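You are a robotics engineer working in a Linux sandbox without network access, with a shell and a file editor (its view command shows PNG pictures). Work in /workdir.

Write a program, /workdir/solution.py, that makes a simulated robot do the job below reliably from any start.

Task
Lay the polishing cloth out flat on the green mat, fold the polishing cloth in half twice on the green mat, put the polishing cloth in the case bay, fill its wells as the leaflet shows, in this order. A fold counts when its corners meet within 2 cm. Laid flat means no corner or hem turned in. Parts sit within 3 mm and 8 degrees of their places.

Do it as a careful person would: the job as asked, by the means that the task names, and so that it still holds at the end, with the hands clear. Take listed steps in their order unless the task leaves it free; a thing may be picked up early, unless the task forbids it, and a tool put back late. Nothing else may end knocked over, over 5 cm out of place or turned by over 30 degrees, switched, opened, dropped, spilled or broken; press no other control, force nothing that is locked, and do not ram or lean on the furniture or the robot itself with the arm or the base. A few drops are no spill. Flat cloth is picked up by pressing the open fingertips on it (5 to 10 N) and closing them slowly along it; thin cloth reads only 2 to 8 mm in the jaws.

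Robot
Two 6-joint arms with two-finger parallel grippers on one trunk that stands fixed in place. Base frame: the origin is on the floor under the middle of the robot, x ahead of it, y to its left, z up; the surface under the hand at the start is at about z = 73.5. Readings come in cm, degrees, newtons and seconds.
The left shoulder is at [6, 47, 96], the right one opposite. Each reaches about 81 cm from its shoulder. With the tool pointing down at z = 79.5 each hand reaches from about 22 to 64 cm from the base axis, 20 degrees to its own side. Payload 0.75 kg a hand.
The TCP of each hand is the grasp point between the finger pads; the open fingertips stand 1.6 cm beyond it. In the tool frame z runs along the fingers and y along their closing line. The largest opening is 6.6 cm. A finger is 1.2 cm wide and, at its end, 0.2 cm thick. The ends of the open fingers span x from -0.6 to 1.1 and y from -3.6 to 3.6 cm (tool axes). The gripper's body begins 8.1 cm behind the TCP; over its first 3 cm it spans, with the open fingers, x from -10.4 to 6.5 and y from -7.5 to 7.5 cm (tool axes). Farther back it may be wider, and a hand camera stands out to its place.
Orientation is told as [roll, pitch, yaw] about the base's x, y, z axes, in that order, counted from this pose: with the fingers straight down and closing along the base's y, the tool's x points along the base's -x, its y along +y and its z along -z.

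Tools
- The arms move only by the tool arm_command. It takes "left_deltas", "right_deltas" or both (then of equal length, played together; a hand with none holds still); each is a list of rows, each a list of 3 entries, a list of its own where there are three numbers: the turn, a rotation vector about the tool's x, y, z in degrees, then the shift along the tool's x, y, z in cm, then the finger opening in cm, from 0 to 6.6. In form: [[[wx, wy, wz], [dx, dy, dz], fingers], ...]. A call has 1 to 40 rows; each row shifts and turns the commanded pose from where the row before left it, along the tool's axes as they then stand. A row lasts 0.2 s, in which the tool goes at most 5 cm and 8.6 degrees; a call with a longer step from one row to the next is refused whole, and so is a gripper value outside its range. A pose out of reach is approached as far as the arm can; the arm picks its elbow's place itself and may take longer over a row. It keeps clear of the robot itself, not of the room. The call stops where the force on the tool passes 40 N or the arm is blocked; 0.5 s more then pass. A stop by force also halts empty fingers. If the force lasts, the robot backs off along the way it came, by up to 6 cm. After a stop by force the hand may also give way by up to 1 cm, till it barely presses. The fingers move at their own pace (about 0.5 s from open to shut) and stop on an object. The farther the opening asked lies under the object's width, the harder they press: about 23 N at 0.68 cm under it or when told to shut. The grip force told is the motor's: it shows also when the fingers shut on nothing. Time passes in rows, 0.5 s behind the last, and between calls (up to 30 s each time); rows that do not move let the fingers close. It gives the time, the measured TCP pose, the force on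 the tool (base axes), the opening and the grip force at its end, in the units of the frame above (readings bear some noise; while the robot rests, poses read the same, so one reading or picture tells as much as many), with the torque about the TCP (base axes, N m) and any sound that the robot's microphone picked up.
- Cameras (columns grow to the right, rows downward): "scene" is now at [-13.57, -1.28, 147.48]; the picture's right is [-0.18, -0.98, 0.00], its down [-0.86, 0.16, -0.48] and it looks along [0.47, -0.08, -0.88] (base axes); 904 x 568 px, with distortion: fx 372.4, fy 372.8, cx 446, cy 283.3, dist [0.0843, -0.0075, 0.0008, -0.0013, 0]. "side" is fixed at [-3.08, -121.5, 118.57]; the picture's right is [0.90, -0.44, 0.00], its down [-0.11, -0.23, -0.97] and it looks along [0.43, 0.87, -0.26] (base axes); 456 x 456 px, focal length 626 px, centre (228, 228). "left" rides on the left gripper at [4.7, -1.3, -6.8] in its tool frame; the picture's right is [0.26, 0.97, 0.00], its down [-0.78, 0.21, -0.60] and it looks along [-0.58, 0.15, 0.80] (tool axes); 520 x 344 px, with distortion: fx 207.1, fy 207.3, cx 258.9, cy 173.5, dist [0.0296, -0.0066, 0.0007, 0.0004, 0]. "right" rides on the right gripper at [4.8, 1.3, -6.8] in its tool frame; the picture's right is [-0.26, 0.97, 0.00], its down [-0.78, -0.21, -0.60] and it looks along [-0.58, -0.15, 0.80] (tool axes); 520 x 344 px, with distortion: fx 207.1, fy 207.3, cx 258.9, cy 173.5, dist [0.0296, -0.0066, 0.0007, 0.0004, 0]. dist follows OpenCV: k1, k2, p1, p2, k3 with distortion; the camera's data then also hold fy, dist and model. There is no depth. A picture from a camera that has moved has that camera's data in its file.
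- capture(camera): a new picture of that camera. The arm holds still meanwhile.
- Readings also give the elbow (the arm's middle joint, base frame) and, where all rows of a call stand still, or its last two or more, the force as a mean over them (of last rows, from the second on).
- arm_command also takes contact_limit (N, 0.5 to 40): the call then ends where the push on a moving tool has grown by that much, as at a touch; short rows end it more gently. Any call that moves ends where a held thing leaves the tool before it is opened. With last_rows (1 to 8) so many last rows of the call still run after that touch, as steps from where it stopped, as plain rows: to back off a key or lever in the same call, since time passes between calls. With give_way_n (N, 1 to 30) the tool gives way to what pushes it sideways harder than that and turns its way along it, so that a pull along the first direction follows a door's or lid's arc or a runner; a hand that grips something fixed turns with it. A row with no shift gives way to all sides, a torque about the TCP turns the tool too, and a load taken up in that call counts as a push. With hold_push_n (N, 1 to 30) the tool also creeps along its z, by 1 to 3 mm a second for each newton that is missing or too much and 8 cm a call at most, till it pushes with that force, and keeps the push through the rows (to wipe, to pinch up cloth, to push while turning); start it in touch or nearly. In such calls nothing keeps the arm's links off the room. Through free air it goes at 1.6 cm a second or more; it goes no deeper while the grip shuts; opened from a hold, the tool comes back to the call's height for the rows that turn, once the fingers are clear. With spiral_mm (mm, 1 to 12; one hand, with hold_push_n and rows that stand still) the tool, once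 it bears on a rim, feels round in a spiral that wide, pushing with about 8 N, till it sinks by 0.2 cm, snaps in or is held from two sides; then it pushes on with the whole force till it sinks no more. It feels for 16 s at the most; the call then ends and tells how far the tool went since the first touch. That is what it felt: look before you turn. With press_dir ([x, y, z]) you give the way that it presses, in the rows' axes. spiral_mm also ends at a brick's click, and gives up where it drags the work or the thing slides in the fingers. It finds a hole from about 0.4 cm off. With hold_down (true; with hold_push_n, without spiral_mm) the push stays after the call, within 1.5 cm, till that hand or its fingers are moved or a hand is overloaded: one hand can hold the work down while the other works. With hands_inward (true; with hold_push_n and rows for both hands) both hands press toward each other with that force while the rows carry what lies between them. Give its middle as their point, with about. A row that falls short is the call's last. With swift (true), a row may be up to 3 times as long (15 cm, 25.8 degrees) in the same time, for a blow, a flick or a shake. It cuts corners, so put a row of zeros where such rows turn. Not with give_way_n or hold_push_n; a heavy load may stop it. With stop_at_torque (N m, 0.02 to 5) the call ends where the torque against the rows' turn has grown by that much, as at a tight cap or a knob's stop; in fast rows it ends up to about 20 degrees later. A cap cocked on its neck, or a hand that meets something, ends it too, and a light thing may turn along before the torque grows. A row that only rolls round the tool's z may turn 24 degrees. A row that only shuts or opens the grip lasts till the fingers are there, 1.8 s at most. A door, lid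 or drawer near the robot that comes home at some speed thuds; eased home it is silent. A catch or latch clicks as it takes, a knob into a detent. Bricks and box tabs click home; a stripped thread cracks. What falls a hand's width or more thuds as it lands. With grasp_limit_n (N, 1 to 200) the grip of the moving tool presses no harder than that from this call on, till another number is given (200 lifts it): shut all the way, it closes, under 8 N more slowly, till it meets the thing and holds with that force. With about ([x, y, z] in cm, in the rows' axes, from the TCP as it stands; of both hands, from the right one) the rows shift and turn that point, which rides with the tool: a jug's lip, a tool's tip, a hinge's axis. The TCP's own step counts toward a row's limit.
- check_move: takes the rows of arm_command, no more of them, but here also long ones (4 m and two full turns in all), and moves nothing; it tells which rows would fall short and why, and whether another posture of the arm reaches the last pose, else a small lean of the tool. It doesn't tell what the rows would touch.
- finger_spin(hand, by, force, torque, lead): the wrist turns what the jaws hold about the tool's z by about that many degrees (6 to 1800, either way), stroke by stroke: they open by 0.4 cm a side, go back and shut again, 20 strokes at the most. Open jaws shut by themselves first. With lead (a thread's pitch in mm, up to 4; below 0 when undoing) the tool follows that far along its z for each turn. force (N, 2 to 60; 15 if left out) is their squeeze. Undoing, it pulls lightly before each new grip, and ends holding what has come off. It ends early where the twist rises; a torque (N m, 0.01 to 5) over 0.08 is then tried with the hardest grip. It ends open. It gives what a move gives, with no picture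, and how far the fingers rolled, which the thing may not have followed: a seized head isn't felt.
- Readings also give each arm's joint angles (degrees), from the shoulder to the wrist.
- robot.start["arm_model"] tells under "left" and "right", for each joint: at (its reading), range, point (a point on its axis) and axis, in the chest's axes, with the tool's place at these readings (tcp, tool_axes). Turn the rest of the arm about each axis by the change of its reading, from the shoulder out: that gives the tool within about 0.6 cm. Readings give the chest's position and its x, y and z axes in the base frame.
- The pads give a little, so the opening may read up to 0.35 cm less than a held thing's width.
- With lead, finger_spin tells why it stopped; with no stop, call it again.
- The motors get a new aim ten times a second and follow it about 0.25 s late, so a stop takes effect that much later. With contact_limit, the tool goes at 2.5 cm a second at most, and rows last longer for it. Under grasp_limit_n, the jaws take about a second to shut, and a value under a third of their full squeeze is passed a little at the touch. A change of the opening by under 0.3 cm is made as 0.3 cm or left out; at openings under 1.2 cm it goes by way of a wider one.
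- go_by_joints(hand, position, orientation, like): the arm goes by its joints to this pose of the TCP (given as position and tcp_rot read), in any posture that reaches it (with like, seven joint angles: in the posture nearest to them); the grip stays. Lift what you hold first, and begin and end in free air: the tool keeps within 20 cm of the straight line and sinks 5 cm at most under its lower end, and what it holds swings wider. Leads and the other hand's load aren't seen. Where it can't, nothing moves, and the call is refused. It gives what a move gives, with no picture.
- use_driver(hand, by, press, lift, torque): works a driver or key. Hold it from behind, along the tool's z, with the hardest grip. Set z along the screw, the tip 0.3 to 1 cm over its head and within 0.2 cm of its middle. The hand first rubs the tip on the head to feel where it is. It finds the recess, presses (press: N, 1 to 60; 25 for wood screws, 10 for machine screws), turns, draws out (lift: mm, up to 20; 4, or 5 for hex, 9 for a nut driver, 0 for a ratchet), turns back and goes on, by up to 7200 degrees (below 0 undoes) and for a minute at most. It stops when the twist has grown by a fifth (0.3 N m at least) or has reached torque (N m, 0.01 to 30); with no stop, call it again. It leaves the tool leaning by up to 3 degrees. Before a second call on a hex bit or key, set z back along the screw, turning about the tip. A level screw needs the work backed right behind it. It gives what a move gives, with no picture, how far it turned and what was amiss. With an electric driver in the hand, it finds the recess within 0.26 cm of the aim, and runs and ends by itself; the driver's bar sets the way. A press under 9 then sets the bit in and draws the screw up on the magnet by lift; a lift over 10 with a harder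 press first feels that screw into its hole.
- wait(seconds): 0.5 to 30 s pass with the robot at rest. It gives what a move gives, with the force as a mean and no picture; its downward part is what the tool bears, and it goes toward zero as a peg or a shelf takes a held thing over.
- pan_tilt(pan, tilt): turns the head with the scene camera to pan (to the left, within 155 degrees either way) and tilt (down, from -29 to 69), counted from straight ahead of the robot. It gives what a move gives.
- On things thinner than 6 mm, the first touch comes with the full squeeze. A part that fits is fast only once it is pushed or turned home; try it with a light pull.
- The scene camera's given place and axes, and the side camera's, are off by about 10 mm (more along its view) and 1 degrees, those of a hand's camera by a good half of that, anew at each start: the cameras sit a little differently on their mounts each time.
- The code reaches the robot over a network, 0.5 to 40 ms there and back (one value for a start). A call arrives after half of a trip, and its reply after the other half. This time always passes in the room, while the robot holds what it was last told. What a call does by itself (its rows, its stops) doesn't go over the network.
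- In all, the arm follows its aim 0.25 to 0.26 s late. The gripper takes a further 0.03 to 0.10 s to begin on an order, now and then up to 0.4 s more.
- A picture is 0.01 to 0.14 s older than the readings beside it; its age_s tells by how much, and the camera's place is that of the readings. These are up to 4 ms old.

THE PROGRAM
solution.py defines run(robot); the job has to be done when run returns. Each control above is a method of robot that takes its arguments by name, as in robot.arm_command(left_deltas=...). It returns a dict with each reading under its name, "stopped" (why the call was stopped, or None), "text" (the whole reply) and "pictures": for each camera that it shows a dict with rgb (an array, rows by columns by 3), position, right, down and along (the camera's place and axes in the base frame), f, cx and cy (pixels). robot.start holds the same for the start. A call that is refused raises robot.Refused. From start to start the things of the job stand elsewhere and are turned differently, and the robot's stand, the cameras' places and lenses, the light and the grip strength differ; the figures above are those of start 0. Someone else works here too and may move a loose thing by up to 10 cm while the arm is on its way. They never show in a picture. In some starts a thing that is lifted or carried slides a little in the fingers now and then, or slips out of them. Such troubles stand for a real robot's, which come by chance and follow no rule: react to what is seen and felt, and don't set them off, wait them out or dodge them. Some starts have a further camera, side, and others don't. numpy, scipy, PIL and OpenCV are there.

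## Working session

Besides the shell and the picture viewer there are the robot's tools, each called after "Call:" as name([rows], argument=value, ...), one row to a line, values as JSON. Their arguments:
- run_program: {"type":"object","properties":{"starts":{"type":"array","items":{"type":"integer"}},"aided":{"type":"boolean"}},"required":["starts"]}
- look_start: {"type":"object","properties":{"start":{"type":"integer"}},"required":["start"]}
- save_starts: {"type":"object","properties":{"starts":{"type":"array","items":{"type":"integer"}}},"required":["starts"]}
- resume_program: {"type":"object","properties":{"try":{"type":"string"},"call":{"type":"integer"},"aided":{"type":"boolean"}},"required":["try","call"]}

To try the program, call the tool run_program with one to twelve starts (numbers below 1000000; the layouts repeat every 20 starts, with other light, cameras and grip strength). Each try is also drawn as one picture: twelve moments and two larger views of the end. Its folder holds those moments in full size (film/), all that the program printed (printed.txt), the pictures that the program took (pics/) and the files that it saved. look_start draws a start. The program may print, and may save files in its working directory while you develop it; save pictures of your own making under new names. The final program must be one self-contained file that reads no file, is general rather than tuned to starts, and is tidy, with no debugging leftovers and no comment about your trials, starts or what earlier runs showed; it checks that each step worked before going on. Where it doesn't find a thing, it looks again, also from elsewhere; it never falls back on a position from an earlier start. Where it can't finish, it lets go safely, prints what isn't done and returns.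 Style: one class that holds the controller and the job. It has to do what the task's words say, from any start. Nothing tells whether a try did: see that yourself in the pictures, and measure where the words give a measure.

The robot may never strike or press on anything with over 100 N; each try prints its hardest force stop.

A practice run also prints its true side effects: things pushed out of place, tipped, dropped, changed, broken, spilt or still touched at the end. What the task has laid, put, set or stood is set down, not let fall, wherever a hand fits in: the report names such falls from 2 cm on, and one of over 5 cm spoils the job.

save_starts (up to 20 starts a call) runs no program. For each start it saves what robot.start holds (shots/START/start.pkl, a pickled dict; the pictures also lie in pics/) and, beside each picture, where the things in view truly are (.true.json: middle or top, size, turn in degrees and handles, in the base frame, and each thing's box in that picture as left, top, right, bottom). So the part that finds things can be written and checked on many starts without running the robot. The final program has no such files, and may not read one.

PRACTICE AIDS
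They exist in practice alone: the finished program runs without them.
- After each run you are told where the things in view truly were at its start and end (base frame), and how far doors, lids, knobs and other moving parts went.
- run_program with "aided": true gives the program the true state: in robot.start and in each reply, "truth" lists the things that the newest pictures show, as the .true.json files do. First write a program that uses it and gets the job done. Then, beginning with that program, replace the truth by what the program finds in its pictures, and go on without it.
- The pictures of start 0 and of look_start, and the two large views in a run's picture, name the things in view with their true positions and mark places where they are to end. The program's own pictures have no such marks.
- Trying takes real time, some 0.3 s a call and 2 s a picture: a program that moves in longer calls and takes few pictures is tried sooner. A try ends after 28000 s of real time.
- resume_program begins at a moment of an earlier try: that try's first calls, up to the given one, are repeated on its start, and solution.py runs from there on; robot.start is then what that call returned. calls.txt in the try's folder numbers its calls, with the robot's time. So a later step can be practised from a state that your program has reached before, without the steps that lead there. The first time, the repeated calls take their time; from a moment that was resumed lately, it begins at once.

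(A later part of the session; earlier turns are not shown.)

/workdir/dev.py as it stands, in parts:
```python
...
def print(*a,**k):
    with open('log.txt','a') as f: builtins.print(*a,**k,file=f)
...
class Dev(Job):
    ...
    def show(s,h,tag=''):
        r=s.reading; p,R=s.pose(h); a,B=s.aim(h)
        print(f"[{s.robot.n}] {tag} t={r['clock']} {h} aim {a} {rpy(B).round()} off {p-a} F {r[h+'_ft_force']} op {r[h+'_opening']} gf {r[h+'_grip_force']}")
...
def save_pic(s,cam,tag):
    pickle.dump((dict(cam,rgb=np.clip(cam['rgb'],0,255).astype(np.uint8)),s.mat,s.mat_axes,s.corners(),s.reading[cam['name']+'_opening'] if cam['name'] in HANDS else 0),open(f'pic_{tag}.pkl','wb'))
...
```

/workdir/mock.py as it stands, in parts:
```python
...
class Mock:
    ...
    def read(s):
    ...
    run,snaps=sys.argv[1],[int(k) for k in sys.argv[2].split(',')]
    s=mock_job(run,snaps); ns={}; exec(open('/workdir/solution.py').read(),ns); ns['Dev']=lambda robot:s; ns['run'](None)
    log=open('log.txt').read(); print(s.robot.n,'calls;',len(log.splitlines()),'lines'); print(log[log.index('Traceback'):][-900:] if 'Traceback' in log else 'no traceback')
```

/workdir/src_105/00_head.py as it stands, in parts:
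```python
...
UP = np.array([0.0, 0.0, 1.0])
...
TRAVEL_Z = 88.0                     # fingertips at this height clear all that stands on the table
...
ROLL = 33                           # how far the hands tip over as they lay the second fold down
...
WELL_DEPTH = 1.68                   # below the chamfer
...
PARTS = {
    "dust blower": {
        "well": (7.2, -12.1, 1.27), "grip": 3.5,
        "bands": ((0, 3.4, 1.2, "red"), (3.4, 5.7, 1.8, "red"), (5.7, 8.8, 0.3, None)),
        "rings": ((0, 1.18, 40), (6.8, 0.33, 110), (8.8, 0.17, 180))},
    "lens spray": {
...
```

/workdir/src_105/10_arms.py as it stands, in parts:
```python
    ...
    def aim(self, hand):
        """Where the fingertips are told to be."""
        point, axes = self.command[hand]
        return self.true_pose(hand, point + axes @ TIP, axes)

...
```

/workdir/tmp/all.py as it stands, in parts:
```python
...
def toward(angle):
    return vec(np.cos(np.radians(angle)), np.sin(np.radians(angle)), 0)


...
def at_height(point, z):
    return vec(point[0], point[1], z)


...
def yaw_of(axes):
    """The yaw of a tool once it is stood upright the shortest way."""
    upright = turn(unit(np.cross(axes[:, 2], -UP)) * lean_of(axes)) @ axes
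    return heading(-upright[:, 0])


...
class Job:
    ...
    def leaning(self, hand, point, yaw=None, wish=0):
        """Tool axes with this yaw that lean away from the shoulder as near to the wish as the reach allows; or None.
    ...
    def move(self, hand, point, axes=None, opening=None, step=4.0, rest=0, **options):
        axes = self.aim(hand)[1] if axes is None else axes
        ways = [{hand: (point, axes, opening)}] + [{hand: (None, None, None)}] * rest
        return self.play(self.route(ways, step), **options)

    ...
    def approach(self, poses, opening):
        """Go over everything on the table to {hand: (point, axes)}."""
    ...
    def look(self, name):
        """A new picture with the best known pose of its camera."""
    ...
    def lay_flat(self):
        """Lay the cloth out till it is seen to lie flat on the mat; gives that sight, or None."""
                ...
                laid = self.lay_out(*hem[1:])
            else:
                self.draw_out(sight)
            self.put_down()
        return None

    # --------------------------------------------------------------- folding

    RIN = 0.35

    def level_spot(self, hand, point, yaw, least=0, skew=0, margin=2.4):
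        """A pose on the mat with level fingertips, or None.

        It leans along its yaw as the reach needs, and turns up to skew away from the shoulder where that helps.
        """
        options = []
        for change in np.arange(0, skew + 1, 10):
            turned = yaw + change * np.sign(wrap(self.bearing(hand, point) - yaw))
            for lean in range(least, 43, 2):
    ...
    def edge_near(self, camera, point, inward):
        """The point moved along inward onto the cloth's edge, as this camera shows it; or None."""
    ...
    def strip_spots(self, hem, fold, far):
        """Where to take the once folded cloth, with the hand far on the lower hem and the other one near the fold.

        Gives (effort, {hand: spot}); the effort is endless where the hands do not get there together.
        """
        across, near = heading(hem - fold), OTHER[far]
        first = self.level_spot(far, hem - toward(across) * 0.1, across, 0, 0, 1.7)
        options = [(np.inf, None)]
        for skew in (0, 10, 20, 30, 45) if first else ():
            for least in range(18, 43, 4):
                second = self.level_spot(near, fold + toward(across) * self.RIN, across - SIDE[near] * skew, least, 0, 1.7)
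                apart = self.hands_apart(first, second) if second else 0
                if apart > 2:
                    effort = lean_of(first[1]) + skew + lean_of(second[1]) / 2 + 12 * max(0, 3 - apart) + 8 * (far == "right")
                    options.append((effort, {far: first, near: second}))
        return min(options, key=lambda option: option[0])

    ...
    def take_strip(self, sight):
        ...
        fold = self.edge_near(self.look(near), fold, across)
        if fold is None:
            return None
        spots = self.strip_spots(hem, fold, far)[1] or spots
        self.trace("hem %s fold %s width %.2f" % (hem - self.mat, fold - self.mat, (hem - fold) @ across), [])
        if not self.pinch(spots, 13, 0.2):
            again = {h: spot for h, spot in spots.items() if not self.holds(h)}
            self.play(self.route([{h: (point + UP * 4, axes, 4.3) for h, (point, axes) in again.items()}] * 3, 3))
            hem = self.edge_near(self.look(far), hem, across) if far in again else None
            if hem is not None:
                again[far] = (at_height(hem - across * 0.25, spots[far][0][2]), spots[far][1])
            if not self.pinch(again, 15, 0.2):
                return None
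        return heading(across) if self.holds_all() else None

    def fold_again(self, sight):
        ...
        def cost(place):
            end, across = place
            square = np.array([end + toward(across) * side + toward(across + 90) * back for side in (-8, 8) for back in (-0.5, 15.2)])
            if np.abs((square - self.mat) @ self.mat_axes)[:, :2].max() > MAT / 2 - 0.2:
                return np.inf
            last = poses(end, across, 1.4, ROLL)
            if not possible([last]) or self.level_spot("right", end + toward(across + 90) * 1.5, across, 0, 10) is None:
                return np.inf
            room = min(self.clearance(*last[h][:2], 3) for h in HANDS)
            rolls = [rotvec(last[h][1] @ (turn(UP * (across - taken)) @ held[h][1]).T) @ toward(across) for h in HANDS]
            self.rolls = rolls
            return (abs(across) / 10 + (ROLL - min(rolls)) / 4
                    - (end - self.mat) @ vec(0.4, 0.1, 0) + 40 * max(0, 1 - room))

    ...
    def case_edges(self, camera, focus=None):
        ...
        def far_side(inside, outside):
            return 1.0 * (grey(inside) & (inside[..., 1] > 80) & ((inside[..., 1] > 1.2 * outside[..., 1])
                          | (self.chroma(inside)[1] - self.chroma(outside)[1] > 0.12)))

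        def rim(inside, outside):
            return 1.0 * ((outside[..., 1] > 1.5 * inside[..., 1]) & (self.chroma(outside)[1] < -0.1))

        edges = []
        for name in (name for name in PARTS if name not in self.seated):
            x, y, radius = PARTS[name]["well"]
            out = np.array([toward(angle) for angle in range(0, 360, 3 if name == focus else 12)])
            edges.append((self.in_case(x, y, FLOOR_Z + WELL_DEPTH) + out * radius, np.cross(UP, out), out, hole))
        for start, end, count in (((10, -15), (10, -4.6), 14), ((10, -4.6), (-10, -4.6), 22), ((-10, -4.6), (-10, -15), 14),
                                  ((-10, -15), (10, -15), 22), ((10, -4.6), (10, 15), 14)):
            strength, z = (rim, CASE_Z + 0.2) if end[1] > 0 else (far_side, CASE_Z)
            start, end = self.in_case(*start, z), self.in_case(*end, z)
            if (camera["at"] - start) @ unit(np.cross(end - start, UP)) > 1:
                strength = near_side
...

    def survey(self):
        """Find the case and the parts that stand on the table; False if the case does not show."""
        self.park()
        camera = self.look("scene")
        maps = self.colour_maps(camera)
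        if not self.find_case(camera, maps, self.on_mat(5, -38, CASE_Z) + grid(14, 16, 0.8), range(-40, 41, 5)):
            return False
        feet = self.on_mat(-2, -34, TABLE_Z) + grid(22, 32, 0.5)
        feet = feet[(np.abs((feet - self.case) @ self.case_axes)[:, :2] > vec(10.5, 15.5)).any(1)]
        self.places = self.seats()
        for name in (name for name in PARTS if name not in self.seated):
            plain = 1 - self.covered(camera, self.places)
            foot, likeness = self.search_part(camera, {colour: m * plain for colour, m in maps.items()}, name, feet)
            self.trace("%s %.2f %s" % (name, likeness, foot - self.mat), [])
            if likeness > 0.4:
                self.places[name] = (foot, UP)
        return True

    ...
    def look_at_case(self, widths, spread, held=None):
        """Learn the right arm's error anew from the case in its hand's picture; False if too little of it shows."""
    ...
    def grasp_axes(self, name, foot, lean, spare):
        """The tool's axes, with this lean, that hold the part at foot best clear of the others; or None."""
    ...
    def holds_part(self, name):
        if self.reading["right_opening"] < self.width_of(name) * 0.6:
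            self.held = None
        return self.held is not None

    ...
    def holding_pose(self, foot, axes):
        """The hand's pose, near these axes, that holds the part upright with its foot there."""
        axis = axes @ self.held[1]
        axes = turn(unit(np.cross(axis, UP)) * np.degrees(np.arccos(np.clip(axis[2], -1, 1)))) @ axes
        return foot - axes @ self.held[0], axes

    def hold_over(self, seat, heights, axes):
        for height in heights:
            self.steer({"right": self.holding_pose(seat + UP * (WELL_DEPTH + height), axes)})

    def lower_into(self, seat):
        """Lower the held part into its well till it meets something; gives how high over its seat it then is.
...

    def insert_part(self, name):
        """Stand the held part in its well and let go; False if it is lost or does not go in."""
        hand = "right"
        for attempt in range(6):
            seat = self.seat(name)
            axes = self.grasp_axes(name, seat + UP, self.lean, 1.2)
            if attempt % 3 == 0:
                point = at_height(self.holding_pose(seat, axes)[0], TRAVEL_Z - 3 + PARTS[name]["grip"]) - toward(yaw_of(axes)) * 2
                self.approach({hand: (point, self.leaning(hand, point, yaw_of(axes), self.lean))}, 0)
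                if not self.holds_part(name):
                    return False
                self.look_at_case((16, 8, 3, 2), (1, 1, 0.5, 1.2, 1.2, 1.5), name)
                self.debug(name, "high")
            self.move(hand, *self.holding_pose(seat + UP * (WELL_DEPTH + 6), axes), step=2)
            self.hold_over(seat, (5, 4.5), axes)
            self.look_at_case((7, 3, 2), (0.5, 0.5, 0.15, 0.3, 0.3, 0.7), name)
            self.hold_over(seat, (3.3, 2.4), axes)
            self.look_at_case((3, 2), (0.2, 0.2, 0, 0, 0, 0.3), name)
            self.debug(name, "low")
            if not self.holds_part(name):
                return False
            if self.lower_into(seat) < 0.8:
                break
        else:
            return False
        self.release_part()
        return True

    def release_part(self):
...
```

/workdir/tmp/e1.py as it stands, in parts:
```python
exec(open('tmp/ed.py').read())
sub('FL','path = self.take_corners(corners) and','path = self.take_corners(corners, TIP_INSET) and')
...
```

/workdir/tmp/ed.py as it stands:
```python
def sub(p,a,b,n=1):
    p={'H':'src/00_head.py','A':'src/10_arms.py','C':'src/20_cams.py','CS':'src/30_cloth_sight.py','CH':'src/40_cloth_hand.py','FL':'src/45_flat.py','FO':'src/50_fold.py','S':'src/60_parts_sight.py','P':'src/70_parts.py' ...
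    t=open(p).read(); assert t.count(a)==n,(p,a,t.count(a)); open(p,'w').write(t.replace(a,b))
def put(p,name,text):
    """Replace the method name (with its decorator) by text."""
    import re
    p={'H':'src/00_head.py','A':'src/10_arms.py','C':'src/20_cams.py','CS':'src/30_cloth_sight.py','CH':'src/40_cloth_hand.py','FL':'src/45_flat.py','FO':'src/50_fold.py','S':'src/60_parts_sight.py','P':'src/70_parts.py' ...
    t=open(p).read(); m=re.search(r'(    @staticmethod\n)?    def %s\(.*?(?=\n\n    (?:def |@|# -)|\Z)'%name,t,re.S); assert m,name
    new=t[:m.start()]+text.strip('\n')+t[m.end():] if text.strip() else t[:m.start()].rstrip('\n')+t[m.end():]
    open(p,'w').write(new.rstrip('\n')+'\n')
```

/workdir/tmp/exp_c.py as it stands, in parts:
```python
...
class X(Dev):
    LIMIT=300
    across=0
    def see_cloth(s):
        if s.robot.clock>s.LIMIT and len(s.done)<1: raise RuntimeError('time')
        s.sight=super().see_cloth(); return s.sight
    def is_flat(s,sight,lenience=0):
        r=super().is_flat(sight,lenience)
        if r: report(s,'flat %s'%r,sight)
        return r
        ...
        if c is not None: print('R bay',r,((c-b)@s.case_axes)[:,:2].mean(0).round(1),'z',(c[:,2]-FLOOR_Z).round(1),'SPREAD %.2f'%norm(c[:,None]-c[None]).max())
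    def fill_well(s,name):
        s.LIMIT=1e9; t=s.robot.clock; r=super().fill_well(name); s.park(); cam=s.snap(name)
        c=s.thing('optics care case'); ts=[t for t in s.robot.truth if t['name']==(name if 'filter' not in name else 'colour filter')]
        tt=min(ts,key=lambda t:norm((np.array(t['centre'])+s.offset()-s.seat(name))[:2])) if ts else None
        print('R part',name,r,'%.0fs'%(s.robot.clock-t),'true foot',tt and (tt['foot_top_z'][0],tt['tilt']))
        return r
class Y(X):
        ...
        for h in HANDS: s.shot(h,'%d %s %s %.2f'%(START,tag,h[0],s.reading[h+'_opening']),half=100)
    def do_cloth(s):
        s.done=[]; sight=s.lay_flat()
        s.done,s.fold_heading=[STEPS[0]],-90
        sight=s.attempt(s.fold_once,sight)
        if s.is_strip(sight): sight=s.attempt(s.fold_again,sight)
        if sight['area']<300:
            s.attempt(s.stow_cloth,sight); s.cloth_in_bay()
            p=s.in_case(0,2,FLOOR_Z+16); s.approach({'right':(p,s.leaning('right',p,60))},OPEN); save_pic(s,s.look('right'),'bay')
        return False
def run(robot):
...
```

View /workdir/tmp/m.png

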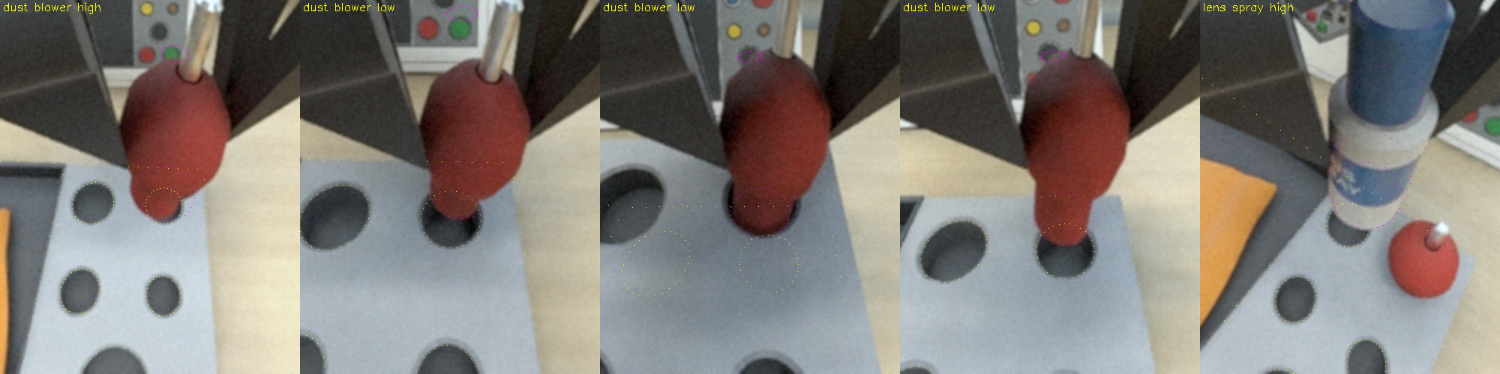

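```bash
cd /workdir && python3 - <<'E'
exec(open('tmp/ed.py').read())
sub('FO','''
    RIN = 0.35
''','')
sub('FO','fold + toward(across) * self.RIN','fold + toward(across) * 0.55')
sub('FO','''            hem = self.edge_near(self.look(far), hem, across) if far in again else None
            if hem is not None:
                again[far] = (at_height(hem - across * 0.25, spots[far][0][2]), spots[far][1])
''','''            for h, (point, axes) in again.items():
                edge = self.edge_near(self.look(h), hem if h == far else fold, across)
                if edge is not None:
                    again[h] = (at_height(edge + across * (-0.25 if h == far else 0.75), point[2]), axes)
''')
sub('FO','''            return (abs(across) / 10 + (ROLL - min(rolls)) / 4
''','''            return (abs(across) / 5 + (ROLL - min(rolls)) / 6
''')
put('P','insert_part','''
    def aim_at_well(self, name):
        """Bring the held part down over its well, looking three times; False if it is lost or the case does not show."""
        hand, seat = "right", self.seat(name)
        axes = self.grasp_axes(name, seat + UP, self.lean, 1.2)
        if axes is None:
            return False
        point = at_height(self.holding_pose(seat, axes)[0], TRAVEL_Z - 3 + PARTS[name]["grip"]) - toward(yaw_of(axes)) * 2
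        high = self.leaning(hand, point, yaw_of(axes), self.lean)
        self.approach({hand: (point, axes if high is None else high)}, 0)
        if not (self.holds_part(name) and self.look_at_case((16, 8, 3, 2), (1, 1, 0.5, 1.2, 1.2, 1.5), name)):
            return False
        self.debug(name, "high")
        self.move(hand, *self.holding_pose(seat + UP * (WELL_DEPTH + 6), axes), step=2)
        self.hold_over(seat, (5, 4.5), axes)
        if not self.look_at_case((7, 3, 2), (0.5, 0.5, 0.15, 0.3, 0.3, 0.7), name):
            return False
        self.hold_over(seat, (3.3, 2.4), axes)
        seen = self.look_at_case((3, 2), (0.2, 0.2, 0, 0, 0, 0.3), name)
        self.debug(name, "low")
        return seen and self.holds_part(name)

    def insert_part(self, name):
        """Stand the held part in its well and let go; False if it is lost or does not go in."""
        for _ in range(8):
            if self.aim_at_well(name) and self.lower_into(self.seat(name)) < 0.8 and self.holds_part(name):
                self.release_part()
                return True
            if not self.holds_part(name):
                self.release_part()
                return False
            self.move("right", at_height(self.aim("right")[0], TRAVEL_Z - 2 + PARTS[name]["grip"]), step=1.5)
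            self.survey(name)
        return False
''')
sub('S','''    def survey(self):
        """Find the case and the parts that stand on the table; False if the case does not show."""''','''    def survey(self, held=None):
        """Find the case and the parts that stand on the table; False if the case does not show."""''')
sub('S','''        for name in (name for name in PARTS if name not in self.seated):
            plain''','''        for name in (name for name in PARTS if name not in self.seated + [held]):
            plain''')
E
python3 - <<'E'
t=open('/workdir/tmp/exp_c.py').read()
t=t.replace('''    def fill_well(s,name):
        s.LIMIT=1e9; t=s.robot.clock; r=super()''','''    def release_part(s):
        super().release_part(); cam=s.look('right')
        pickle.dump((s.name,dict(cam,rgb=np.clip(cam['rgb'],0,255).astype(np.uint8)),{k:v for k,v in s.__dict__.items() if k not in('robot','last_camera','sight') and not callable(v)},s.robot.truth),open(f'rel_{len(glob.glob("rel_*.pkl")):02d}.pkl','wb'))
    def fill_well(s,name):
        s.name=name; s.LIMIT=1e9; t=s.robot.clock; r=super()''')
t=t.replace('''    def do_cloth(s):
        s.done=[]; sight=s.lay_flat()''','''    def do_cloth(s):
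        try: s.cloth()
        except RuntimeError: print('R timeout')
        return True
    def cloth(s):
        s.done=[]; sight=s.lay_flat()''').replace('''save_pic(s,s.look('right'),'bay')
        return False''','''save_pic(s,s.look('right'),'bay')''').replace('LIMIT=300','LIMIT=240')
open('/workdir/tmp/exp_c.py','w').write(t); open('/workdir/solution.py','w').write(t)
E
(START=552 timeout 300 python3 mock.py 104_start552 3,4,4,4,5,5,6,6 2>&1 | tail -12 | cut -c1-220); grep -a "^R\|R " tmp/mock/log.txt | cut -c1-160 | tail -8; cat rs.sh
```

```text
189 calls; 90 lines
no traceback
R fold1 top-lower left [0.1 0.3 0.7] right [ 0.2 -0.3  0.5] hem [-3.4 -1.6  0.4] sides [15.2 30.4] #1
[54] R bare 0.25 t=46
[70] R bare 0.25 t=61
[86] R bare 0.25 t=76
[103] R square at [-9.14 -7.84  0.  ] 0 cost 12 rolls [-12.  21.] t=90
R fold_again True a447 [15.2 30.4] w0.5 t=99
R square along [-0.3  0.1  0.3 -0.2] out [ 14.5 -14.5 -14.8  14.8] z [0.1 0.1 0.6 0.8] SPREAD 29.60 #2
R part dust blower False 57s true foot None
#!/bin/bash
for d in runs/$1*; do echo "== ${d#runs/} L$((${d##*start}%20))"; grep -E '^R |Error' $d/log.txt | sed 's/^R //; s/  */ /g; s/\[ /[/g; s/ diag [^z]*z/ z/; s/top-lower //; s/ lnrf.* top / top /; s/ t=/@/; s/draw 1.1/draw/' | cut -c1-${2:-130} | awk '/^(draw|pull|spread|bare|A[-@]|B[-@]|fold_once|unfold|flat)/{printf "%s; ",$0; next}{print}'; echo "stops: force $(grep -c 'STOP.*force' $d/log.txt) left $(grep -c 'STOP.*left the' $d/log.txt) short $(grep -c 'short by' $d/log.txt)"; done
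```

Call:
run_program(starts=[580,581,582,583,584,588,590,591,592,593,594,599], aided=true)

```text
start 580: the program ran to its end; ended at 610 s after 515 calls; force stops 1, the hardest at 40 N; side effects: none; picture: runs/106_start580/film.png
truly, at the start (base frame, cm): polishing cloth middle [51.6, 38.3, 74.9], its own corners [[55.9, 45.3, 72.0], [48.5, 39.7, 73.6], [42.5, 30.1, 73.6], [62.6, 35.6, 73.6]], 27% lying open; green mat top [51.0, 6.0, 73.7], turned -90.0 degrees; case bay top [56.5, -25.0, 73.9], turned -90.0 degrees; lens spray middle [32.7, -27.9, 77.9], turned 76.0 degrees; dust blower middle [41.3, -27.2, 77.9], turned -83.0 degrees; swab tube middle [33.1, -17.2, 77.3], turned -169.0 degrees; dusting brush middle [42.0, -33.4, 77.1], turned -109.0 degrees; grease pot middle [41.3, -20.6, 75.3], turned 159.0 degrees; colour filter middle [36.6, -38.0, 75.1], turned -121.0 degrees; colour filter middle [49.2, -49.6, 75.1], turned 172.0 degrees; optics care case middle [56.5, -30.0, 74.7], turned -90.0 degrees
truly, at the end (base frame, cm): polishing cloth middle [57.1, -26.0, 74.3], its own corners [[64.2, -18.3, 74.3], [63.9, -18.9, 74.2], [64.1, -19.4, 74.0], [64.0, -20.3, 74.8]], 27% lying open; green mat top [51.0, 6.0, 73.7], turned -90.0 degrees; case bay top [56.5, -25.1, 73.9], turned -90.0 degrees; lens spray middle [63.8, -37.3, 78.3], turned 90.0 degrees; dust blower middle [63.8, -42.2, 78.3], turned -127.0 degrees; swab tube middle [58.4, -37.3, 77.7], turned 155.0 degrees; dusting brush middle [58.4, -42.3, 77.5], turned -123.0 degrees; grease pot middle [54.0, -39.8, 75.7], turned 130.0 degrees; colour filter middle [49.4, -37.3, 75.5], turned -115.0 degrees; colour filter middle [49.4, -42.3, 75.5], turned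 -178.0 degrees; narrow copper plate middle [37.0, -49.5, 74.9], turned -90.0 degrees; wide copper plate middle [37.0, -54.5, 74.9], turned -90.0 degrees; plate rest middle [37.0, -58.5, 74.1], turned 0.0 degrees; wide copper plate middle [37.0, -61.3, 74.9], turned -90.0 degrees; narrow copper plate middle [37.0, -66.7, 74.9], turned -90.0 degrees; lower cell frame middle [47.0, -60.0, 74.1], turned -90.0 degrees

start 581: the program ran to its end; ended at 592 s after 488 calls; force stops 1, the hardest at 40 N; side effects: none; picture: runs/106_start581/film.png
truly, at the start (base frame, cm): polishing cloth middle [57.3, 41.9, 75.0], its own corners [[62.3, 47.9, 74.1], [54.1, 44.9, 73.6], [45.7, 33.3, 74.2], [68.7, 41.2, 73.6]], 32% lying open; green mat top [51.0, 16.0, 73.7], turned -90.0 degrees; case bay top [56.5, -15.0, 73.9], turned -90.0 degrees; lens spray middle [42.1, -30.5, 77.9], turned -99.0 degrees; dust blower middle [40.8, -15.4, 77.9], turned -153.0 degrees; swab tube middle [33.8, -9.8, 77.3], turned 54.0 degrees; dusting brush middle [32.0, -18.3, 77.1], turned -76.0 degrees; grease pot middle [38.0, -21.5, 75.3], turned -94.0 degrees; colour filter middle [40.7, -8.1, 75.1], turned 174.0 degrees; colour filter middle [35.4, -27.6, 75.1], turned -119.0 degrees; narrow copper plate middle [37.0, -39.5, 74.9], turned -90.0 degrees; optics care case middle [56.5, -20.0, 74.7], turned -90.0 degrees; wide copper plate middle [37.0, -44.5, 74.9], turned -90.0 degrees
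truly, at the end (base frame, cm): polishing cloth middle [43.8, 15.5, 73.9], its own corners [[29.4, 30.4, 74.2], [28.9, 1.3, 73.6], [53.7, 0.7, 73.8], [55.3, 30.1, 73.8]], 92% lying open; green mat top [51.0, 16.0, 73.7], turned -90.0 degrees; case bay top [56.5, -15.0, 73.9], turned -90.0 degrees; lens spray middle [63.7, -27.2, 78.3], turned -115.0 degrees; dust blower middle [63.7, -32.1, 78.3], turned 179.0 degrees; swab tube middle [58.4, -27.2, 77.7], turned 12.0 degrees; dusting brush middle [58.4, -32.2, 77.5], turned -109.0 degrees; grease pot middle [53.9, -29.6, 75.7], turned -124.0 degrees; colour filter middle [49.4, -27.2, 75.5], turned 149.0 degrees; colour filter middle [49.4, -32.2, 75.5], turned -133.0 degrees; wide copper plate middle [37.0, -44.5, 74.9], turned -90.0 degrees; wide copper plate middle [37.0, -51.3, 74.9], turned -90.0 degrees; narrow copper plate middle [37.0, -39.5, 74.9], turned -90.0 degrees; plate rest middle [37.0, -48.5, 74.1], turned 0.0 degrees; narrow copper plate middle [37.0, -56.7, 74.9], turned -90.0 degrees; lower cell frame middle [47.0, -50.0, 74.1], turned -90.0 degrees

start 582: the program ran to its end; ended at 625 s after 544 calls; force stops 1, the hardest at 40 N; side effects: none; picture: runs/106_start582/film.png
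truly, at the start (base frame, cm): polishing cloth middle [46.0, 44.3, 74.4], its own corners [[39.6, 51.6, 64.7], [42.0, 45.5, 73.6], [42.3, 31.7, 73.6], [53.0, 46.0, 73.8]], 24% lying open; green mat top [46.0, 11.0, 73.7], turned -90.0 degrees; case bay top [51.5, -20.0, 73.9], turned -90.0 degrees; lens spray middle [27.3, -31.9, 77.9], turned 96.0 degrees; dust blower middle [34.7, -25.3, 77.9], turned -6.0 degrees; swab tube middle [39.6, -44.9, 77.3], turned 174.0 degrees; dusting brush middle [33.4, -31.0, 77.1], turned 92.0 degrees; grease pot middle [27.3, -12.3, 75.3], turned -8.0 degrees; colour filter middle [34.8, -18.8, 75.1], turned -117.0 degrees; colour filter middle [34.9, -37.1, 75.1], turned 33.0 degrees; optics care case middle [51.5, -25.0, 74.7], turned -90.0 degrees; narrow copper plate middle [32.0, -44.5, 74.9], turned -90.0 degrees; wide copper plate middle [32.0, -49.5, 74.9], turned -90.0 degrees
truly, at the end (base frame, cm): polishing cloth middle [51.1, -20.0, 74.5], its own corners [[58.1, -11.9, 74.1], [57.7, -12.5, 74.0], [57.8, -14.0, 74.0], [57.9, -14.1, 75.1]], 26% lying open; green mat top [46.0, 11.0, 73.7], turned -90.0 degrees; case bay top [51.5, -20.0, 73.9], turned -90.0 degrees; lens spray middle [58.7, -32.2, 78.3], turned 114.0 degrees; dust blower middle [58.7, -37.2, 78.3], turned -33.0 degrees; swab tube middle [53.4, -32.2, 77.7], turned 178.0 degrees; dusting brush middle [53.3, -37.1, 77.5], turned 74.0 degrees; grease pot middle [49.0, -34.7, 75.7], turned -52.0 degrees; colour filter middle [44.2, -32.2, 75.5], turned -150.0 degrees; colour filter middle [44.4, -37.2, 75.5], turned 25.0 degrees; narrow copper plate middle [32.0, -44.5, 74.9], turned -90.0 degrees; wide copper plate middle [32.0, -49.5, 74.9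], turned -90.0 degrees; wide copper plate middle [32.0, -56.3, 74.9], turned -90.0 degrees; plate rest middle [32.0, -53.5, 74.1], turned 0.0 degrees; narrow copper plate middle [32.0, -61.7, 74.9], turned -90.0 degrees; lower cell frame middle [42.0, -55.0, 74.1], turned -90.0 degrees

start 583: the program ran to its end; ended at 608 s after 513 calls; force stops 0; side effects: none; picture: runs/106_start583/film.png
truly, at the start (base frame, cm): polishing cloth middle [47.6, 26.3, 75.3], its own corners [[50.8, 33.7, 75.0], [44.9, 27.6, 73.6], [42.4, 13.7, 74.6], [55.5, 28.4, 73.6]], 23% lying open; green mat top [46.0, 6.0, 73.7], turned -90.0 degrees; case bay top [51.5, -25.0, 73.9], turned -90.0 degrees; lens spray middle [34.1, -27.6, 77.9], turned -39.0 degrees; dust blower middle [36.2, -18.2, 77.9], turned -57.0 degrees; swab tube middle [36.8, -34.3, 77.3], turned -85.0 degrees; dusting brush middle [32.0, -42.7, 77.1], turned -41.0 degrees; grease pot middle [41.4, -48.8, 75.3], turned -94.0 degrees; colour filter middle [26.9, -31.6, 75.1], turned -22.0 degrees; colour filter middle [27.8, -20.5, 75.1], turned -107.0 degrees; optics care case middle [51.5, -30.0, 74.7], turned -90.0 degrees; narrow copper plate middle [32.0, -49.5, 74.9], turned -90.0 degrees; wide copper plate middle [32.0, -54.5, 74.9], turned -90.0 degrees
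truly, at the end (base frame, cm): polishing cloth middle [43.1, 5.0, 74.0], its own corners [[57.1, 19.9, 73.8], [27.4, 18.3, 73.9], [30.4, -11.3, 74.1], [54.8, -7.9, 74.2]], 91% lying open; green mat top [46.0, 6.0, 73.7], turned -90.0 degrees; case bay top [52.4, -26.6, 73.9], turned -100.0 degrees; lens spray middle [57.3, -40.0, 78.3], turned -25.0 degrees; dust blower middle [56.4, -44.9, 78.3], turned -108.0 degrees; swab tube middle [52.0, -39.0, 77.7], turned -108.0 degrees; dusting brush middle [51.1, -43.9, 77.5], turned -62.0 degrees; grease pot middle [47.2, -40.6, 75.7], turned -93.0 degrees; colour filter middle [43.1, -37.4, 75.5], turned -64.0 degrees; colour filter middle [42.2, -42.3, 75.5], turned -158.0 degrees; narrow copper plate middle [32.0, -49.5, 74.9], turned -90.0 degrees; wide copper plate middle [32.0, -54.5, 74.9], turned -90.0 degrees; wide copper plate middle [32.0, -61.3, 74.9], turned -90.0 degrees; plate rest middle [32.0, -58.5, 74.1], turned 0.0 degrees; narrow copper plate middle [32.0, -66.7, 74.9], turned -90.0 degrees; lower cell frame middle [42.0, -60.0, 74.1], turned -90.0 degrees

start 584: the program ran to its end; ended at 492 s after 365 calls; force stops 0; side effects: cc spray on the floor; picture: runs/106_start584/film.png
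truly, at the start (base frame, cm): polishing cloth middle [50.1, 27.2, 75.3], its own corners [[50.8, 34.2, 73.6], [46.3, 26.8, 73.6], [49.2, 13.9, 73.8], [59.5, 32.4, 73.6]], 26% lying open; green mat top [51.0, 1.0, 73.7], turned -90.0 degrees; case bay top [56.5, -30.0, 73.9], turned -90.0 degrees; lens spray middle [31.9, -44.8, 77.9], turned -91.0 degrees; dust blower middle [39.4, -31.6, 77.9], turned 161.0 degrees; swab tube middle [41.1, -40.1, 77.3], turned 78.0 degrees; dusting brush middle [38.8, -25.9, 77.1], turned -176.0 degrees; grease pot middle [33.8, -20.1, 75.3], turned -129.0 degrees; colour filter middle [33.2, -39.1, 75.1], turned -27.0 degrees; colour filter middle [32.5, -31.4, 75.1], turned -113.0 degrees; optics care case middle [56.5, -35.0, 74.7], turned -90.0 degrees; narrow copper plate middle [37.0, -54.5, 74.9], turned -90.0 degrees; wide copper plate middle [37.0, -59.5, 74.9], turned -90.0 degrees; plate rest middle [37.0, -63.5, 74.1], turned 0.0 degrees; lower cell frame middle [47.0, -65.0, 74.1], turned -90.0 degrees; wide copper plate middle [37.0, -66.3, 74.9], turned -90.0 degrees
truly, at the end (base frame, cm): polishing cloth middle [40.4, 3.4, 74.1], its own corners [[47.1, 18.4, 73.8], [45.7, -10.8, 73.8], [46.0, -10.6, 73.9], [49.6, 14.0, 73.8]], 47% lying open; green mat top [51.0, 1.0, 73.7], turned -90.0 degrees; case bay top [47.8, -31.4, 75.3], turned -124.0 degrees; lens spray middle [37.1, -46.9, 1.4], turned -114.0 degrees; dust blower middle [46.0, -50.6, 79.2], turned 94.0 degrees; swab tube middle [34.5, -34.6, 74.6], turned 55.0 degrees; dusting brush middle [38.5, -25.7, 77.1], turned -177.0 degrees; grease pot middle [33.8, -20.1, 75.3], turned -129.0 degrees; colour filter middle [29.9, -37.2, 75.1], turned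 -23.0 degrees; colour filter middle [31.5, -30.1, 75.1], turned -125.0 degrees; narrow copper plate middle [37.0, -54.5, 74.9], turned -90.0 degrees; optics care case middle [45.1, -35.6, 76.1], turned -124.0 degrees; wide copper plate middle [37.0, -59.5, 74.9], turned -90.0 degrees; plate rest middle [37.0, -63.5, 74.1], turned 0.0 degrees; wide copper plate middle [37.0, -66.3, 74.9], turned -90.0 degrees; narrow copper plate middle [37.0, -71.7, 74.9], turned -90.0 degrees

start 588: the program ran to its end; ended at 626 s after 542 calls; force stops 0; side effects: none; picture: runs/106_start588/film.png
truly, at the start (base frame, cm): polishing cloth middle [43.4, 29.1, 75.1], its own corners [[48.3, 34.5, 74.0], [40.3, 31.5, 73.6], [32.0, 21.0, 73.6], [55.7, 27.6, 73.6]], 31% lying open; green mat top [46.0, 1.0, 73.7], turned -90.0 degrees; case bay top [51.5, -30.0, 73.9], turned -90.0 degrees; lens spray middle [36.2, -36.2, 77.9], turned -44.0 degrees; dust blower middle [35.5, -45.2, 77.9], turned -137.0 degrees; swab tube middle [37.6, -53.6, 77.3], turned 157.0 degrees; dusting brush middle [30.1, -23.6, 77.1], turned -164.0 degrees; grease pot middle [35.0, -22.9, 75.3], turned 93.0 degrees; colour filter middle [29.4, -41.4, 75.1], turned 104.0 degrees; colour filter middle [33.7, -29.1, 75.1], turned -3.0 degrees; optics care case middle [51.5, -35.0, 74.7], turned -90.0 degrees; narrow copper plate middle [32.0, -54.5, 74.9], turned -90.0 degrees
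truly, at the end (base frame, cm): polishing cloth middle [50.8, -31.8, 74.3], its own corners [[57.9, -24.5, 74.4], [57.4, -25.0, 74.2], [57.7, -24.9, 74.0], [58.1, -24.9, 74.5]], 26% lying open; green mat top [46.0, 1.0, 73.7], turned -90.0 degrees; case bay top [50.7, -30.0, 73.9], turned -90.0 degrees; lens spray middle [58.0, -42.2, 78.3], turned -10.0 degrees; dust blower middle [58.0, -47.2, 78.3], turned -143.0 degrees; swab tube middle [52.5, -42.3, 77.7], turned 176.0 degrees; dusting brush middle [52.5, -47.3, 77.5], turned 160.0 degrees; grease pot middle [48.2, -44.8, 75.7], turned 55.0 degrees; colour filter middle [43.5, -42.3, 75.5], turned 99.0 degrees; colour filter middle [43.5, -47.3, 75.5], turned -36.0 degrees; narrow copper plate middle [32.0, -54.5, 74.9], turned -90.0 degrees; wide copper plate middle [32.0, -59.5, 74.9], turned -90.0 degrees; plate rest middle [32.0, -63.5, 74.1], turned 0.0 degrees; wide copper plate middle [32.0, -66.3, 74.9], turned -90.0 degrees; lower cell frame middle [42.0, -65.0, 74.1], turned -90.0 degrees; narrow copper plate middle [32.0, -71.7, 74.9], turned -90.0 degrees

start 590: the program ran to its end; ended at 614 s after 547 calls; force stops 0; side effects: none; picture: runs/106_start590/film.png
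truly, at the start (base frame, cm): polishing cloth middle [52.9, 33.4, 75.2], its own corners [[55.7, 40.6, 74.0], [49.8, 33.8, 73.6], [48.8, 22.7, 73.8], [61.7, 35.8, 73.6]], 23% lying open; green mat top [46.0, 11.0, 73.7], turned -90.0 degrees; case bay top [51.5, -20.0, 73.9], turned -90.0 degrees; lens spray middle [38.0, -10.2, 77.9], turned 1.0 degrees; dust blower middle [35.4, -16.2, 77.9], turned -94.0 degrees; swab tube middle [35.5, -36.8, 77.3], turned -8.0 degrees; dusting brush middle [28.3, -29.5, 77.1], turned -26.0 degrees; grease pot middle [29.6, -22.3, 75.3], turned -70.0 degrees; colour filter middle [34.4, -31.9, 75.1], turned 98.0 degrees; colour filter middle [28.8, -14.8, 75.1], turned 86.0 degrees; optics care case middle [51.5, -25.0, 74.7], turned -90.0 degrees; narrow copper plate middle [32.0, -44.5, 74.9], turned -90.0 degrees
truly, at the end (base frame, cm): polishing cloth middle [51.4, -21.5, 74.3], its own corners [[58.2, -13.9, 74.6], [57.7, -14.5, 74.3], [58.4, -14.4, 74.0], [57.9, -13.8, 74.6]], 26% lying open; green mat top [46.0, 11.0, 73.7], turned -90.0 degrees; case bay top [51.5, -20.0, 73.9], turned -90.0 degrees; lens spray middle [58.7, -32.2, 78.3], turned 6.0 degrees; dust blower middle [58.7, -37.2, 78.3], turned -133.0 degrees; swab tube middle [53.4, -32.2, 77.7], turned -20.0 degrees; dusting brush middle [53.4, -37.2, 77.5], turned -52.0 degrees; grease pot middle [49.0, -34.7, 75.7], turned -103.0 degrees; colour filter middle [44.3, -32.2, 75.5], turned 88.0 degrees; colour filter middle [44.3, -37.2, 75.5], turned 46.0 degrees; narrow copper plate middle [32.0, -44.5, 74.9], turned -90.0 degrees; wide copper plate middle [32.0, -49.5, 74.9], turned -90.0 degrees; wide copper plate middle [32.0, -56.3, 74.9],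 turned -90.0 degrees; plate rest middle [32.0, -53.5, 74.1], turned 0.0 degrees; narrow copper plate middle [32.0, -61.7, 74.9], turned -90.0 degrees; lower cell frame middle [42.0, -55.0, 74.1], turned -90.0 degrees

start 591: the program ran to its end; ended at 720 s after 588 calls; force stops 1, the hardest at 40 N; side effects: none; picture: runs/106_start591/film.png
truly, at the start (base frame, cm): polishing cloth middle [51.0, 36.2, 75.2], its own corners [[56.2, 41.9, 74.3], [47.5, 38.7, 73.6], [40.8, 27.7, 73.9], [62.0, 33.3, 73.6]], 28% lying open; green mat top [51.0, 11.0, 73.7], turned -90.0 degrees; case bay top [56.5, -20.0, 73.9], turned -90.0 degrees; lens spray middle [39.2, -21.0, 77.9], turned -94.0 degrees; dust blower middle [41.4, -31.5, 77.9], turned 17.0 degrees; swab tube middle [43.1, -42.2, 77.3], turned -54.0 degrees; dusting brush middle [41.6, -13.8, 77.1], turned -69.0 degrees; grease pot middle [49.8, -44.0, 75.3], turned 5.0 degrees; colour filter middle [32.0, -37.3, 75.1], turned -30.0 degrees; colour filter middle [35.0, -28.4, 75.1], turned -117.0 degrees; optics care case middle [56.5, -25.0, 74.7], turned -90.0 degrees; narrow copper plate middle [37.0, -44.5, 74.9], turned -90.0 degrees; wide copper plate middle [37.0, -49.5, 74.9], turned -90.0 degrees; plate rest middle [37.0, -53.5, 74.1], turned 0.0 degrees; wide copper plate middle [37.0, -56.3, 74.9], turned -90.0 degrees
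truly, at the end (base frame, cm): polishing cloth middle [56.2, -21.4, 74.3], its own corners [[62.7, -13.4, 74.3], [62.5, -14.1, 74.1], [61.0, -12.9, 74.0], [63.3, -15.5, 74.3]], 26% lying open; green mat top [51.0, 11.0, 73.7], turned -90.0 degrees; case bay top [56.4, -20.1, 73.9], turned -90.0 degrees; lens spray middle [63.6, -32.4, 78.3], turned -70.0 degrees; dust blower middle [63.5, -37.3, 78.3], turned 4.0 degrees; swab tube middle [58.2, -32.4, 77.7], turned -45.0 degrees; dusting brush middle [58.3, -37.3, 77.5], turned -102.0 degrees; grease pot middle [53.8, -34.9, 75.7], turned 15.0 degrees; colour filter middle [49.2, -32.3, 75.5], turned -42.0 degrees; colour filter middle [49.2, -37.2, 75.5], turned -138.0 degrees; narrow copper plate middle [37.0, -44.5, 74.9], turned -90.0 degrees; wide copper plate middle [37.0, -49.5, 74.9], turned -90.0 degrees; wide copper plate middle [37.0, -56.3, 74.9], turned -90.0 degrees; plate rest middle [37.0, -53.5, 74.1], turned 0.0 degrees; narrow copper plate middle [37.0, -61.7, 74.9], turned -90.0 degrees; lower cell frame middle [47.0, -55.0, 74.1], turned -90.0 degrees

start 592: the program ran to its end; ended at 773 s after 645 calls; force stops 1, the hardest at 40 N; side effects: none; picture: runs/106_start592/film.png
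truly, at the start (base frame, cm): polishing cloth middle [50.8, 38.4, 75.1], its own corners [[52.9, 45.4, 74.0], [47.3, 39.9, 73.6], [49.0, 25.7, 73.8], [61.3, 42.4, 73.6]], 27% lying open; green mat top [51.0, 11.0, 73.7], turned -90.0 degrees; case bay top [56.5, -20.0, 73.9], turned -90.0 degrees; lens spray middle [41.3, -34.6, 77.9], turned -125.0 degrees; dust blower middle [42.2, -20.0, 77.9], turned -95.0 degrees; swab tube middle [50.9, -44.0, 77.3], turned -162.0 degrees; dusting brush middle [41.7, -12.5, 77.1], turned -78.0 degrees; grease pot middle [33.4, -24.7, 75.3], turned 11.0 degrees; colour filter middle [34.7, -33.0, 75.1], turned -140.0 degrees; colour filter middle [34.5, -16.0, 75.1], turned 169.0 degrees; optics care case middle [56.5, -25.0, 74.7], turned -90.0 degrees; narrow copper plate middle [37.0, -44.5, 74.9], turned -90.0 degrees; wide copper plate middle [37.0, -49.5, 74.9], turned -90.0 degrees; plate rest middle [37.0, -53.5, 74.1], turned 0.0 degrees
truly, at the end (base frame, cm): polishing cloth middle [56.3, -20.5, 74.3], its own corners [[64.1, -13.7, 74.2], [61.8, -12.1, 74.2], [62.6, -13.7, 74.0], [64.2, -14.6, 74.3]], 28% lying open; green mat top [51.0, 11.0, 73.7], turned -90.0 degrees; case bay top [56.5, -20.0, 73.9], turned -90.0 degrees; lens spray middle [63.8, -32.3, 78.3], turned -102.0 degrees; dust blower middle [62.4, -37.2, 79.1], turned -122.0 degrees; swab tube middle [58.4, -32.2, 77.7], turned -160.0 degrees; dusting brush middle [58.4, -37.2, 77.5], turned -110.0 degrees; grease pot middle [54.0, -34.7, 75.7], turned -15.0 degrees; colour filter middle [49.3, -32.2, 75.5], turned -152.0 degrees; colour filter middle [49.3, -37.2, 75.5], turned 139.0 degrees; wide copper plate middle [37.0, -49.5, 74.9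], turned -90.0 degrees; narrow copper plate middle [37.0, -44.5, 74.9], turned -90.0 degrees; wide copper plate middle [37.0, -56.3, 74.9], turned -90.0 degrees; plate rest middle [37.0, -53.5, 74.1], turned 0.0 degrees; narrow copper plate middle [37.0, -61.7, 74.9], turned -90.0 degrees; lower cell frame middle [47.0, -55.0, 74.1], turned -90.0 degrees

start 593: the program ran to its end; ended at 611 s after 502 calls; force stops 0; side effects: none; picture: runs/106_start593/film.png
truly, at the start (base frame, cm): polishing cloth middle [50.3, 35.8, 75.2], its own corners [[53.8, 40.3, 74.3], [46.8, 37.6, 73.6], [42.0, 27.9, 73.8], [62.1, 34.9, 73.6]], 27% lying open; green mat top [51.0, 11.0, 73.7], turned -90.0 degrees; case bay top [56.5, -20.0, 73.9], turned -90.0 degrees; lens spray middle [37.1, -23.0, 77.9], turned 18.0 degrees; dust blower middle [42.6, -17.0, 77.9], turned 162.0 degrees; swab tube middle [53.9, -43.8, 77.3], turned -106.0 degrees; dusting brush middle [34.7, -36.2, 77.1], turned 60.0 degrees; grease pot middle [32.2, -12.0, 75.3], turned -5.0 degrees; colour filter middle [40.2, -37.9, 75.1], turned -55.0 degrees; colour filter middle [41.6, -10.9, 75.1], turned -88.0 degrees; optics care case middle [56.5, -25.0, 74.7], turned -90.0 degrees; narrow copper plate middle [37.0, -44.5, 74.9], turned -90.0 degrees; wide copper plate middle [37.0, -49.5, 74.9], turned -90.0 degrees; plate rest middle [37.0, -53.5, 74.1], turned 0.0 degrees
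truly, at the end (base frame, cm): polishing cloth middle [49.3, 8.3, 73.9], its own corners [[34.6, 23.0, 74.3], [34.8, -6.5, 73.8], [64.1, -5.3, 74.3], [64.0, 22.8, 73.8]], 95% lying open; green mat top [51.0, 11.0, 73.7], turned -90.0 degrees; case bay top [56.8, -19.8, 73.9], turned -91.0 degrees; lens spray middle [63.8, -32.1, 78.3], turned 41.0 degrees; dust blower middle [63.7, -37.1, 78.3], turned 129.0 degrees; swab tube middle [58.4, -32.0, 77.7], turned -92.0 degrees; dusting brush middle [58.4, -37.0, 77.5], turned 50.0 degrees; grease pot middle [54.0, -34.4, 75.7], turned -46.0 degrees; colour filter middle [49.3, -31.9, 75.5], turned -54.0 degrees; colour filter middle [49.4, -36.9, 75.5], turned -122.0 degrees; narrow copper plate middle [37.0, -44.5, 74.9], turned -90.0 degrees; wide copper plate middle [37.0, -49.5, 74.9], turned -90.0 degrees; wide copper plate middle [37.0, -56.3, 74.9], turned -90.0 degrees; plate rest middle [37.0, -53.5, 74.1], turned 0.0 degrees; narrow copper plate middle [37.0, -61.7, 74.9], turned -90.0 degrees; lower cell frame middle [47.0, -55.0, 74.1], turned -90.0 degrees

start 594: the program ran to its end; ended at 554 s after 404 calls; force stops 1, the hardest at 40 N; side effects: cc blower on the floor; picture: runs/106_start594/film.png
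truly, at the start (base frame, cm): polishing cloth middle [50.5, 41.1, 75.2], its own corners [[55.3, 47.3, 74.3], [47.7, 43.9, 73.6], [41.7, 31.7, 73.8], [60.2, 39.8, 73.6]], 26% lying open; green mat top [46.0, 16.0, 73.7], turned -90.0 degrees; case bay top [51.5, -15.0, 73.9], turned -90.0 degrees; lens spray middle [36.8, -15.5, 77.9], turned 145.0 degrees; dust blower middle [30.0, -13.3, 77.9], turned 38.0 degrees; swab tube middle [35.0, -6.5, 77.3], turned -136.0 degrees; dusting brush middle [35.0, -24.1, 77.1], turned -80.0 degrees; grease pot middle [29.6, -20.7, 75.3], turned 160.0 degrees; colour filter middle [29.1, -28.4, 75.1], turned -61.0 degrees; colour filter middle [36.7, -32.0, 75.1], turned 147.0 degrees; narrow copper plate middle [32.0, -39.5, 74.9], turned -90.0 degrees; optics care case middle [51.5, -20.0, 74.7], turned -90.0 degrees
truly, at the end (base frame, cm): polishing cloth middle [44.2, 17.6, 73.8], its own corners [[29.9, 32.8, 74.2], [29.3, 3.0, 74.0], [58.5, 3.4, 73.8], [58.8, 32.7, 73.8]], 98% lying open; green mat top [46.0, 16.0, 73.7], turned -90.0 degrees; case bay top [50.9, -15.6, 73.9], turned -93.0 degrees; lens spray middle [36.8, -15.5, 77.9], turned 145.0 degrees; dust blower middle [-15.4, -104.8, 1.8], turned 123.0 degrees; swab tube middle [35.0, -6.5, 77.3], turned -136.0 degrees; dusting brush middle [35.0, -24.1, 77.1], turned -80.0 degrees; grease pot middle [29.6, -20.7, 75.3], turned 160.0 degrees; colour filter middle [29.1, -28.4, 75.1], turned -61.0 degrees; colour filter middle [36.7, -32.0, 75.1], turned 147.0 degrees; wide copper plate middle [32.0, -44.5, 74.9], turned -90.0 degrees; wide copper plate middle [32.0, -51.3, 74.9], turned -90.0 degrees; narrow copper plate middle [32.0, -39.5, 74.9],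 turned -90.0 degrees; plate rest middle [32.0, -48.5, 74.1], turned 0.0 degrees; narrow copper plate middle [32.0, -56.7, 74.9], turned -90.0 degrees; lower cell frame middle [42.0, -50.0, 74.1], turned -90.0 degrees

start 599: the program ran to its end; ended at 594 s after 503 calls; force stops 0; side effects: none; picture: runs/106_start599/film.png
truly, at the start (base frame, cm): polishing cloth middle [54.1, 36.4, 74.0], its own corners [[49.9, 42.3, 64.3], [50.6, 35.6, 73.6], [52.3, 21.6, 73.6], [65.8, 40.3, 70.2]], 29% lying open; green mat top [51.0, 1.0, 73.7], turned -90.0 degrees; case bay top [56.5, -30.0, 73.9], turned -90.0 degrees; lens spray middle [33.3, -28.9, 77.9], turned -7.0 degrees; dust blower middle [39.3, -36.7, 77.9], turned -105.0 degrees; swab tube middle [30.3, -50.6, 77.3], turned -45.0 degrees; dusting brush middle [41.6, -29.7, 77.1], turned -76.0 degrees; grease pot middle [38.9, -44.9, 75.3], turned -172.0 degrees; colour filter middle [31.4, -34.9, 75.1], turned -80.0 degrees; colour filter middle [37.0, -22.0, 75.1], turned 81.0 degrees; optics care case middle [56.5, -35.0, 74.7], turned -90.0 degrees; narrow copper plate middle [37.0, -54.5, 74.9], turned -90.0 degrees; wide copper plate middle [37.0, -59.5, 74.9], turned -90.0 degrees; plate rest middle [37.0, -63.5, 74.1], turned 0.0 degrees; leaflet middle [81.5, -28.0, 86.8], turned -97.0 degrees; lower cell frame middle [47.0, -65.0, 74.1], turned -90.0 degrees
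truly, at the end (base frame, cm): polishing cloth middle [56.2, -31.0, 74.3], its own corners [[62.5, -23.1, 74.3], [62.3, -23.8, 74.2], [62.9, -23.7, 74.0], [62.1, -23.2, 74.5]], 26% lying open; green mat top [51.0, 1.0, 73.7], turned -90.0 degrees; case bay top [56.5, -29.9, 73.9], turned -90.0 degrees; lens spray middle [63.7, -42.2, 78.3], turned 18.0 degrees; dust blower middle [63.7, -47.1, 78.3], turned 149.0 degrees; swab tube middle [58.2, -42.1, 77.7], turned -32.0 degrees; dusting brush middle [58.2, -47.1, 77.5], turned -101.0 degrees; grease pot middle [53.8, -44.7, 75.7], turned -171.0 degrees; colour filter middle [49.4, -42.1, 75.5], turned -96.0 degrees; colour filter middle [49.3, -47.0, 75.5], turned 39.0 degrees; narrow copper plate middle [37.0, -54.5, 74.9], turned -90.0 degrees; wide copper plate middle [37.0, -59.5, 74.9], turned -90.0 degrees; plate rest middle [37.0, -63.5, 74.1], turned 0.0 degrees; wide copper plate middle [37.0, -66.3, 74.9], turned -90.0 degrees; narrow copper plate middle [37.0, -71.7, 74.9], turned -90.0 degrees; lower cell frame middle [47.0, -65.0, 74.1], turned -90.0 degrees
```

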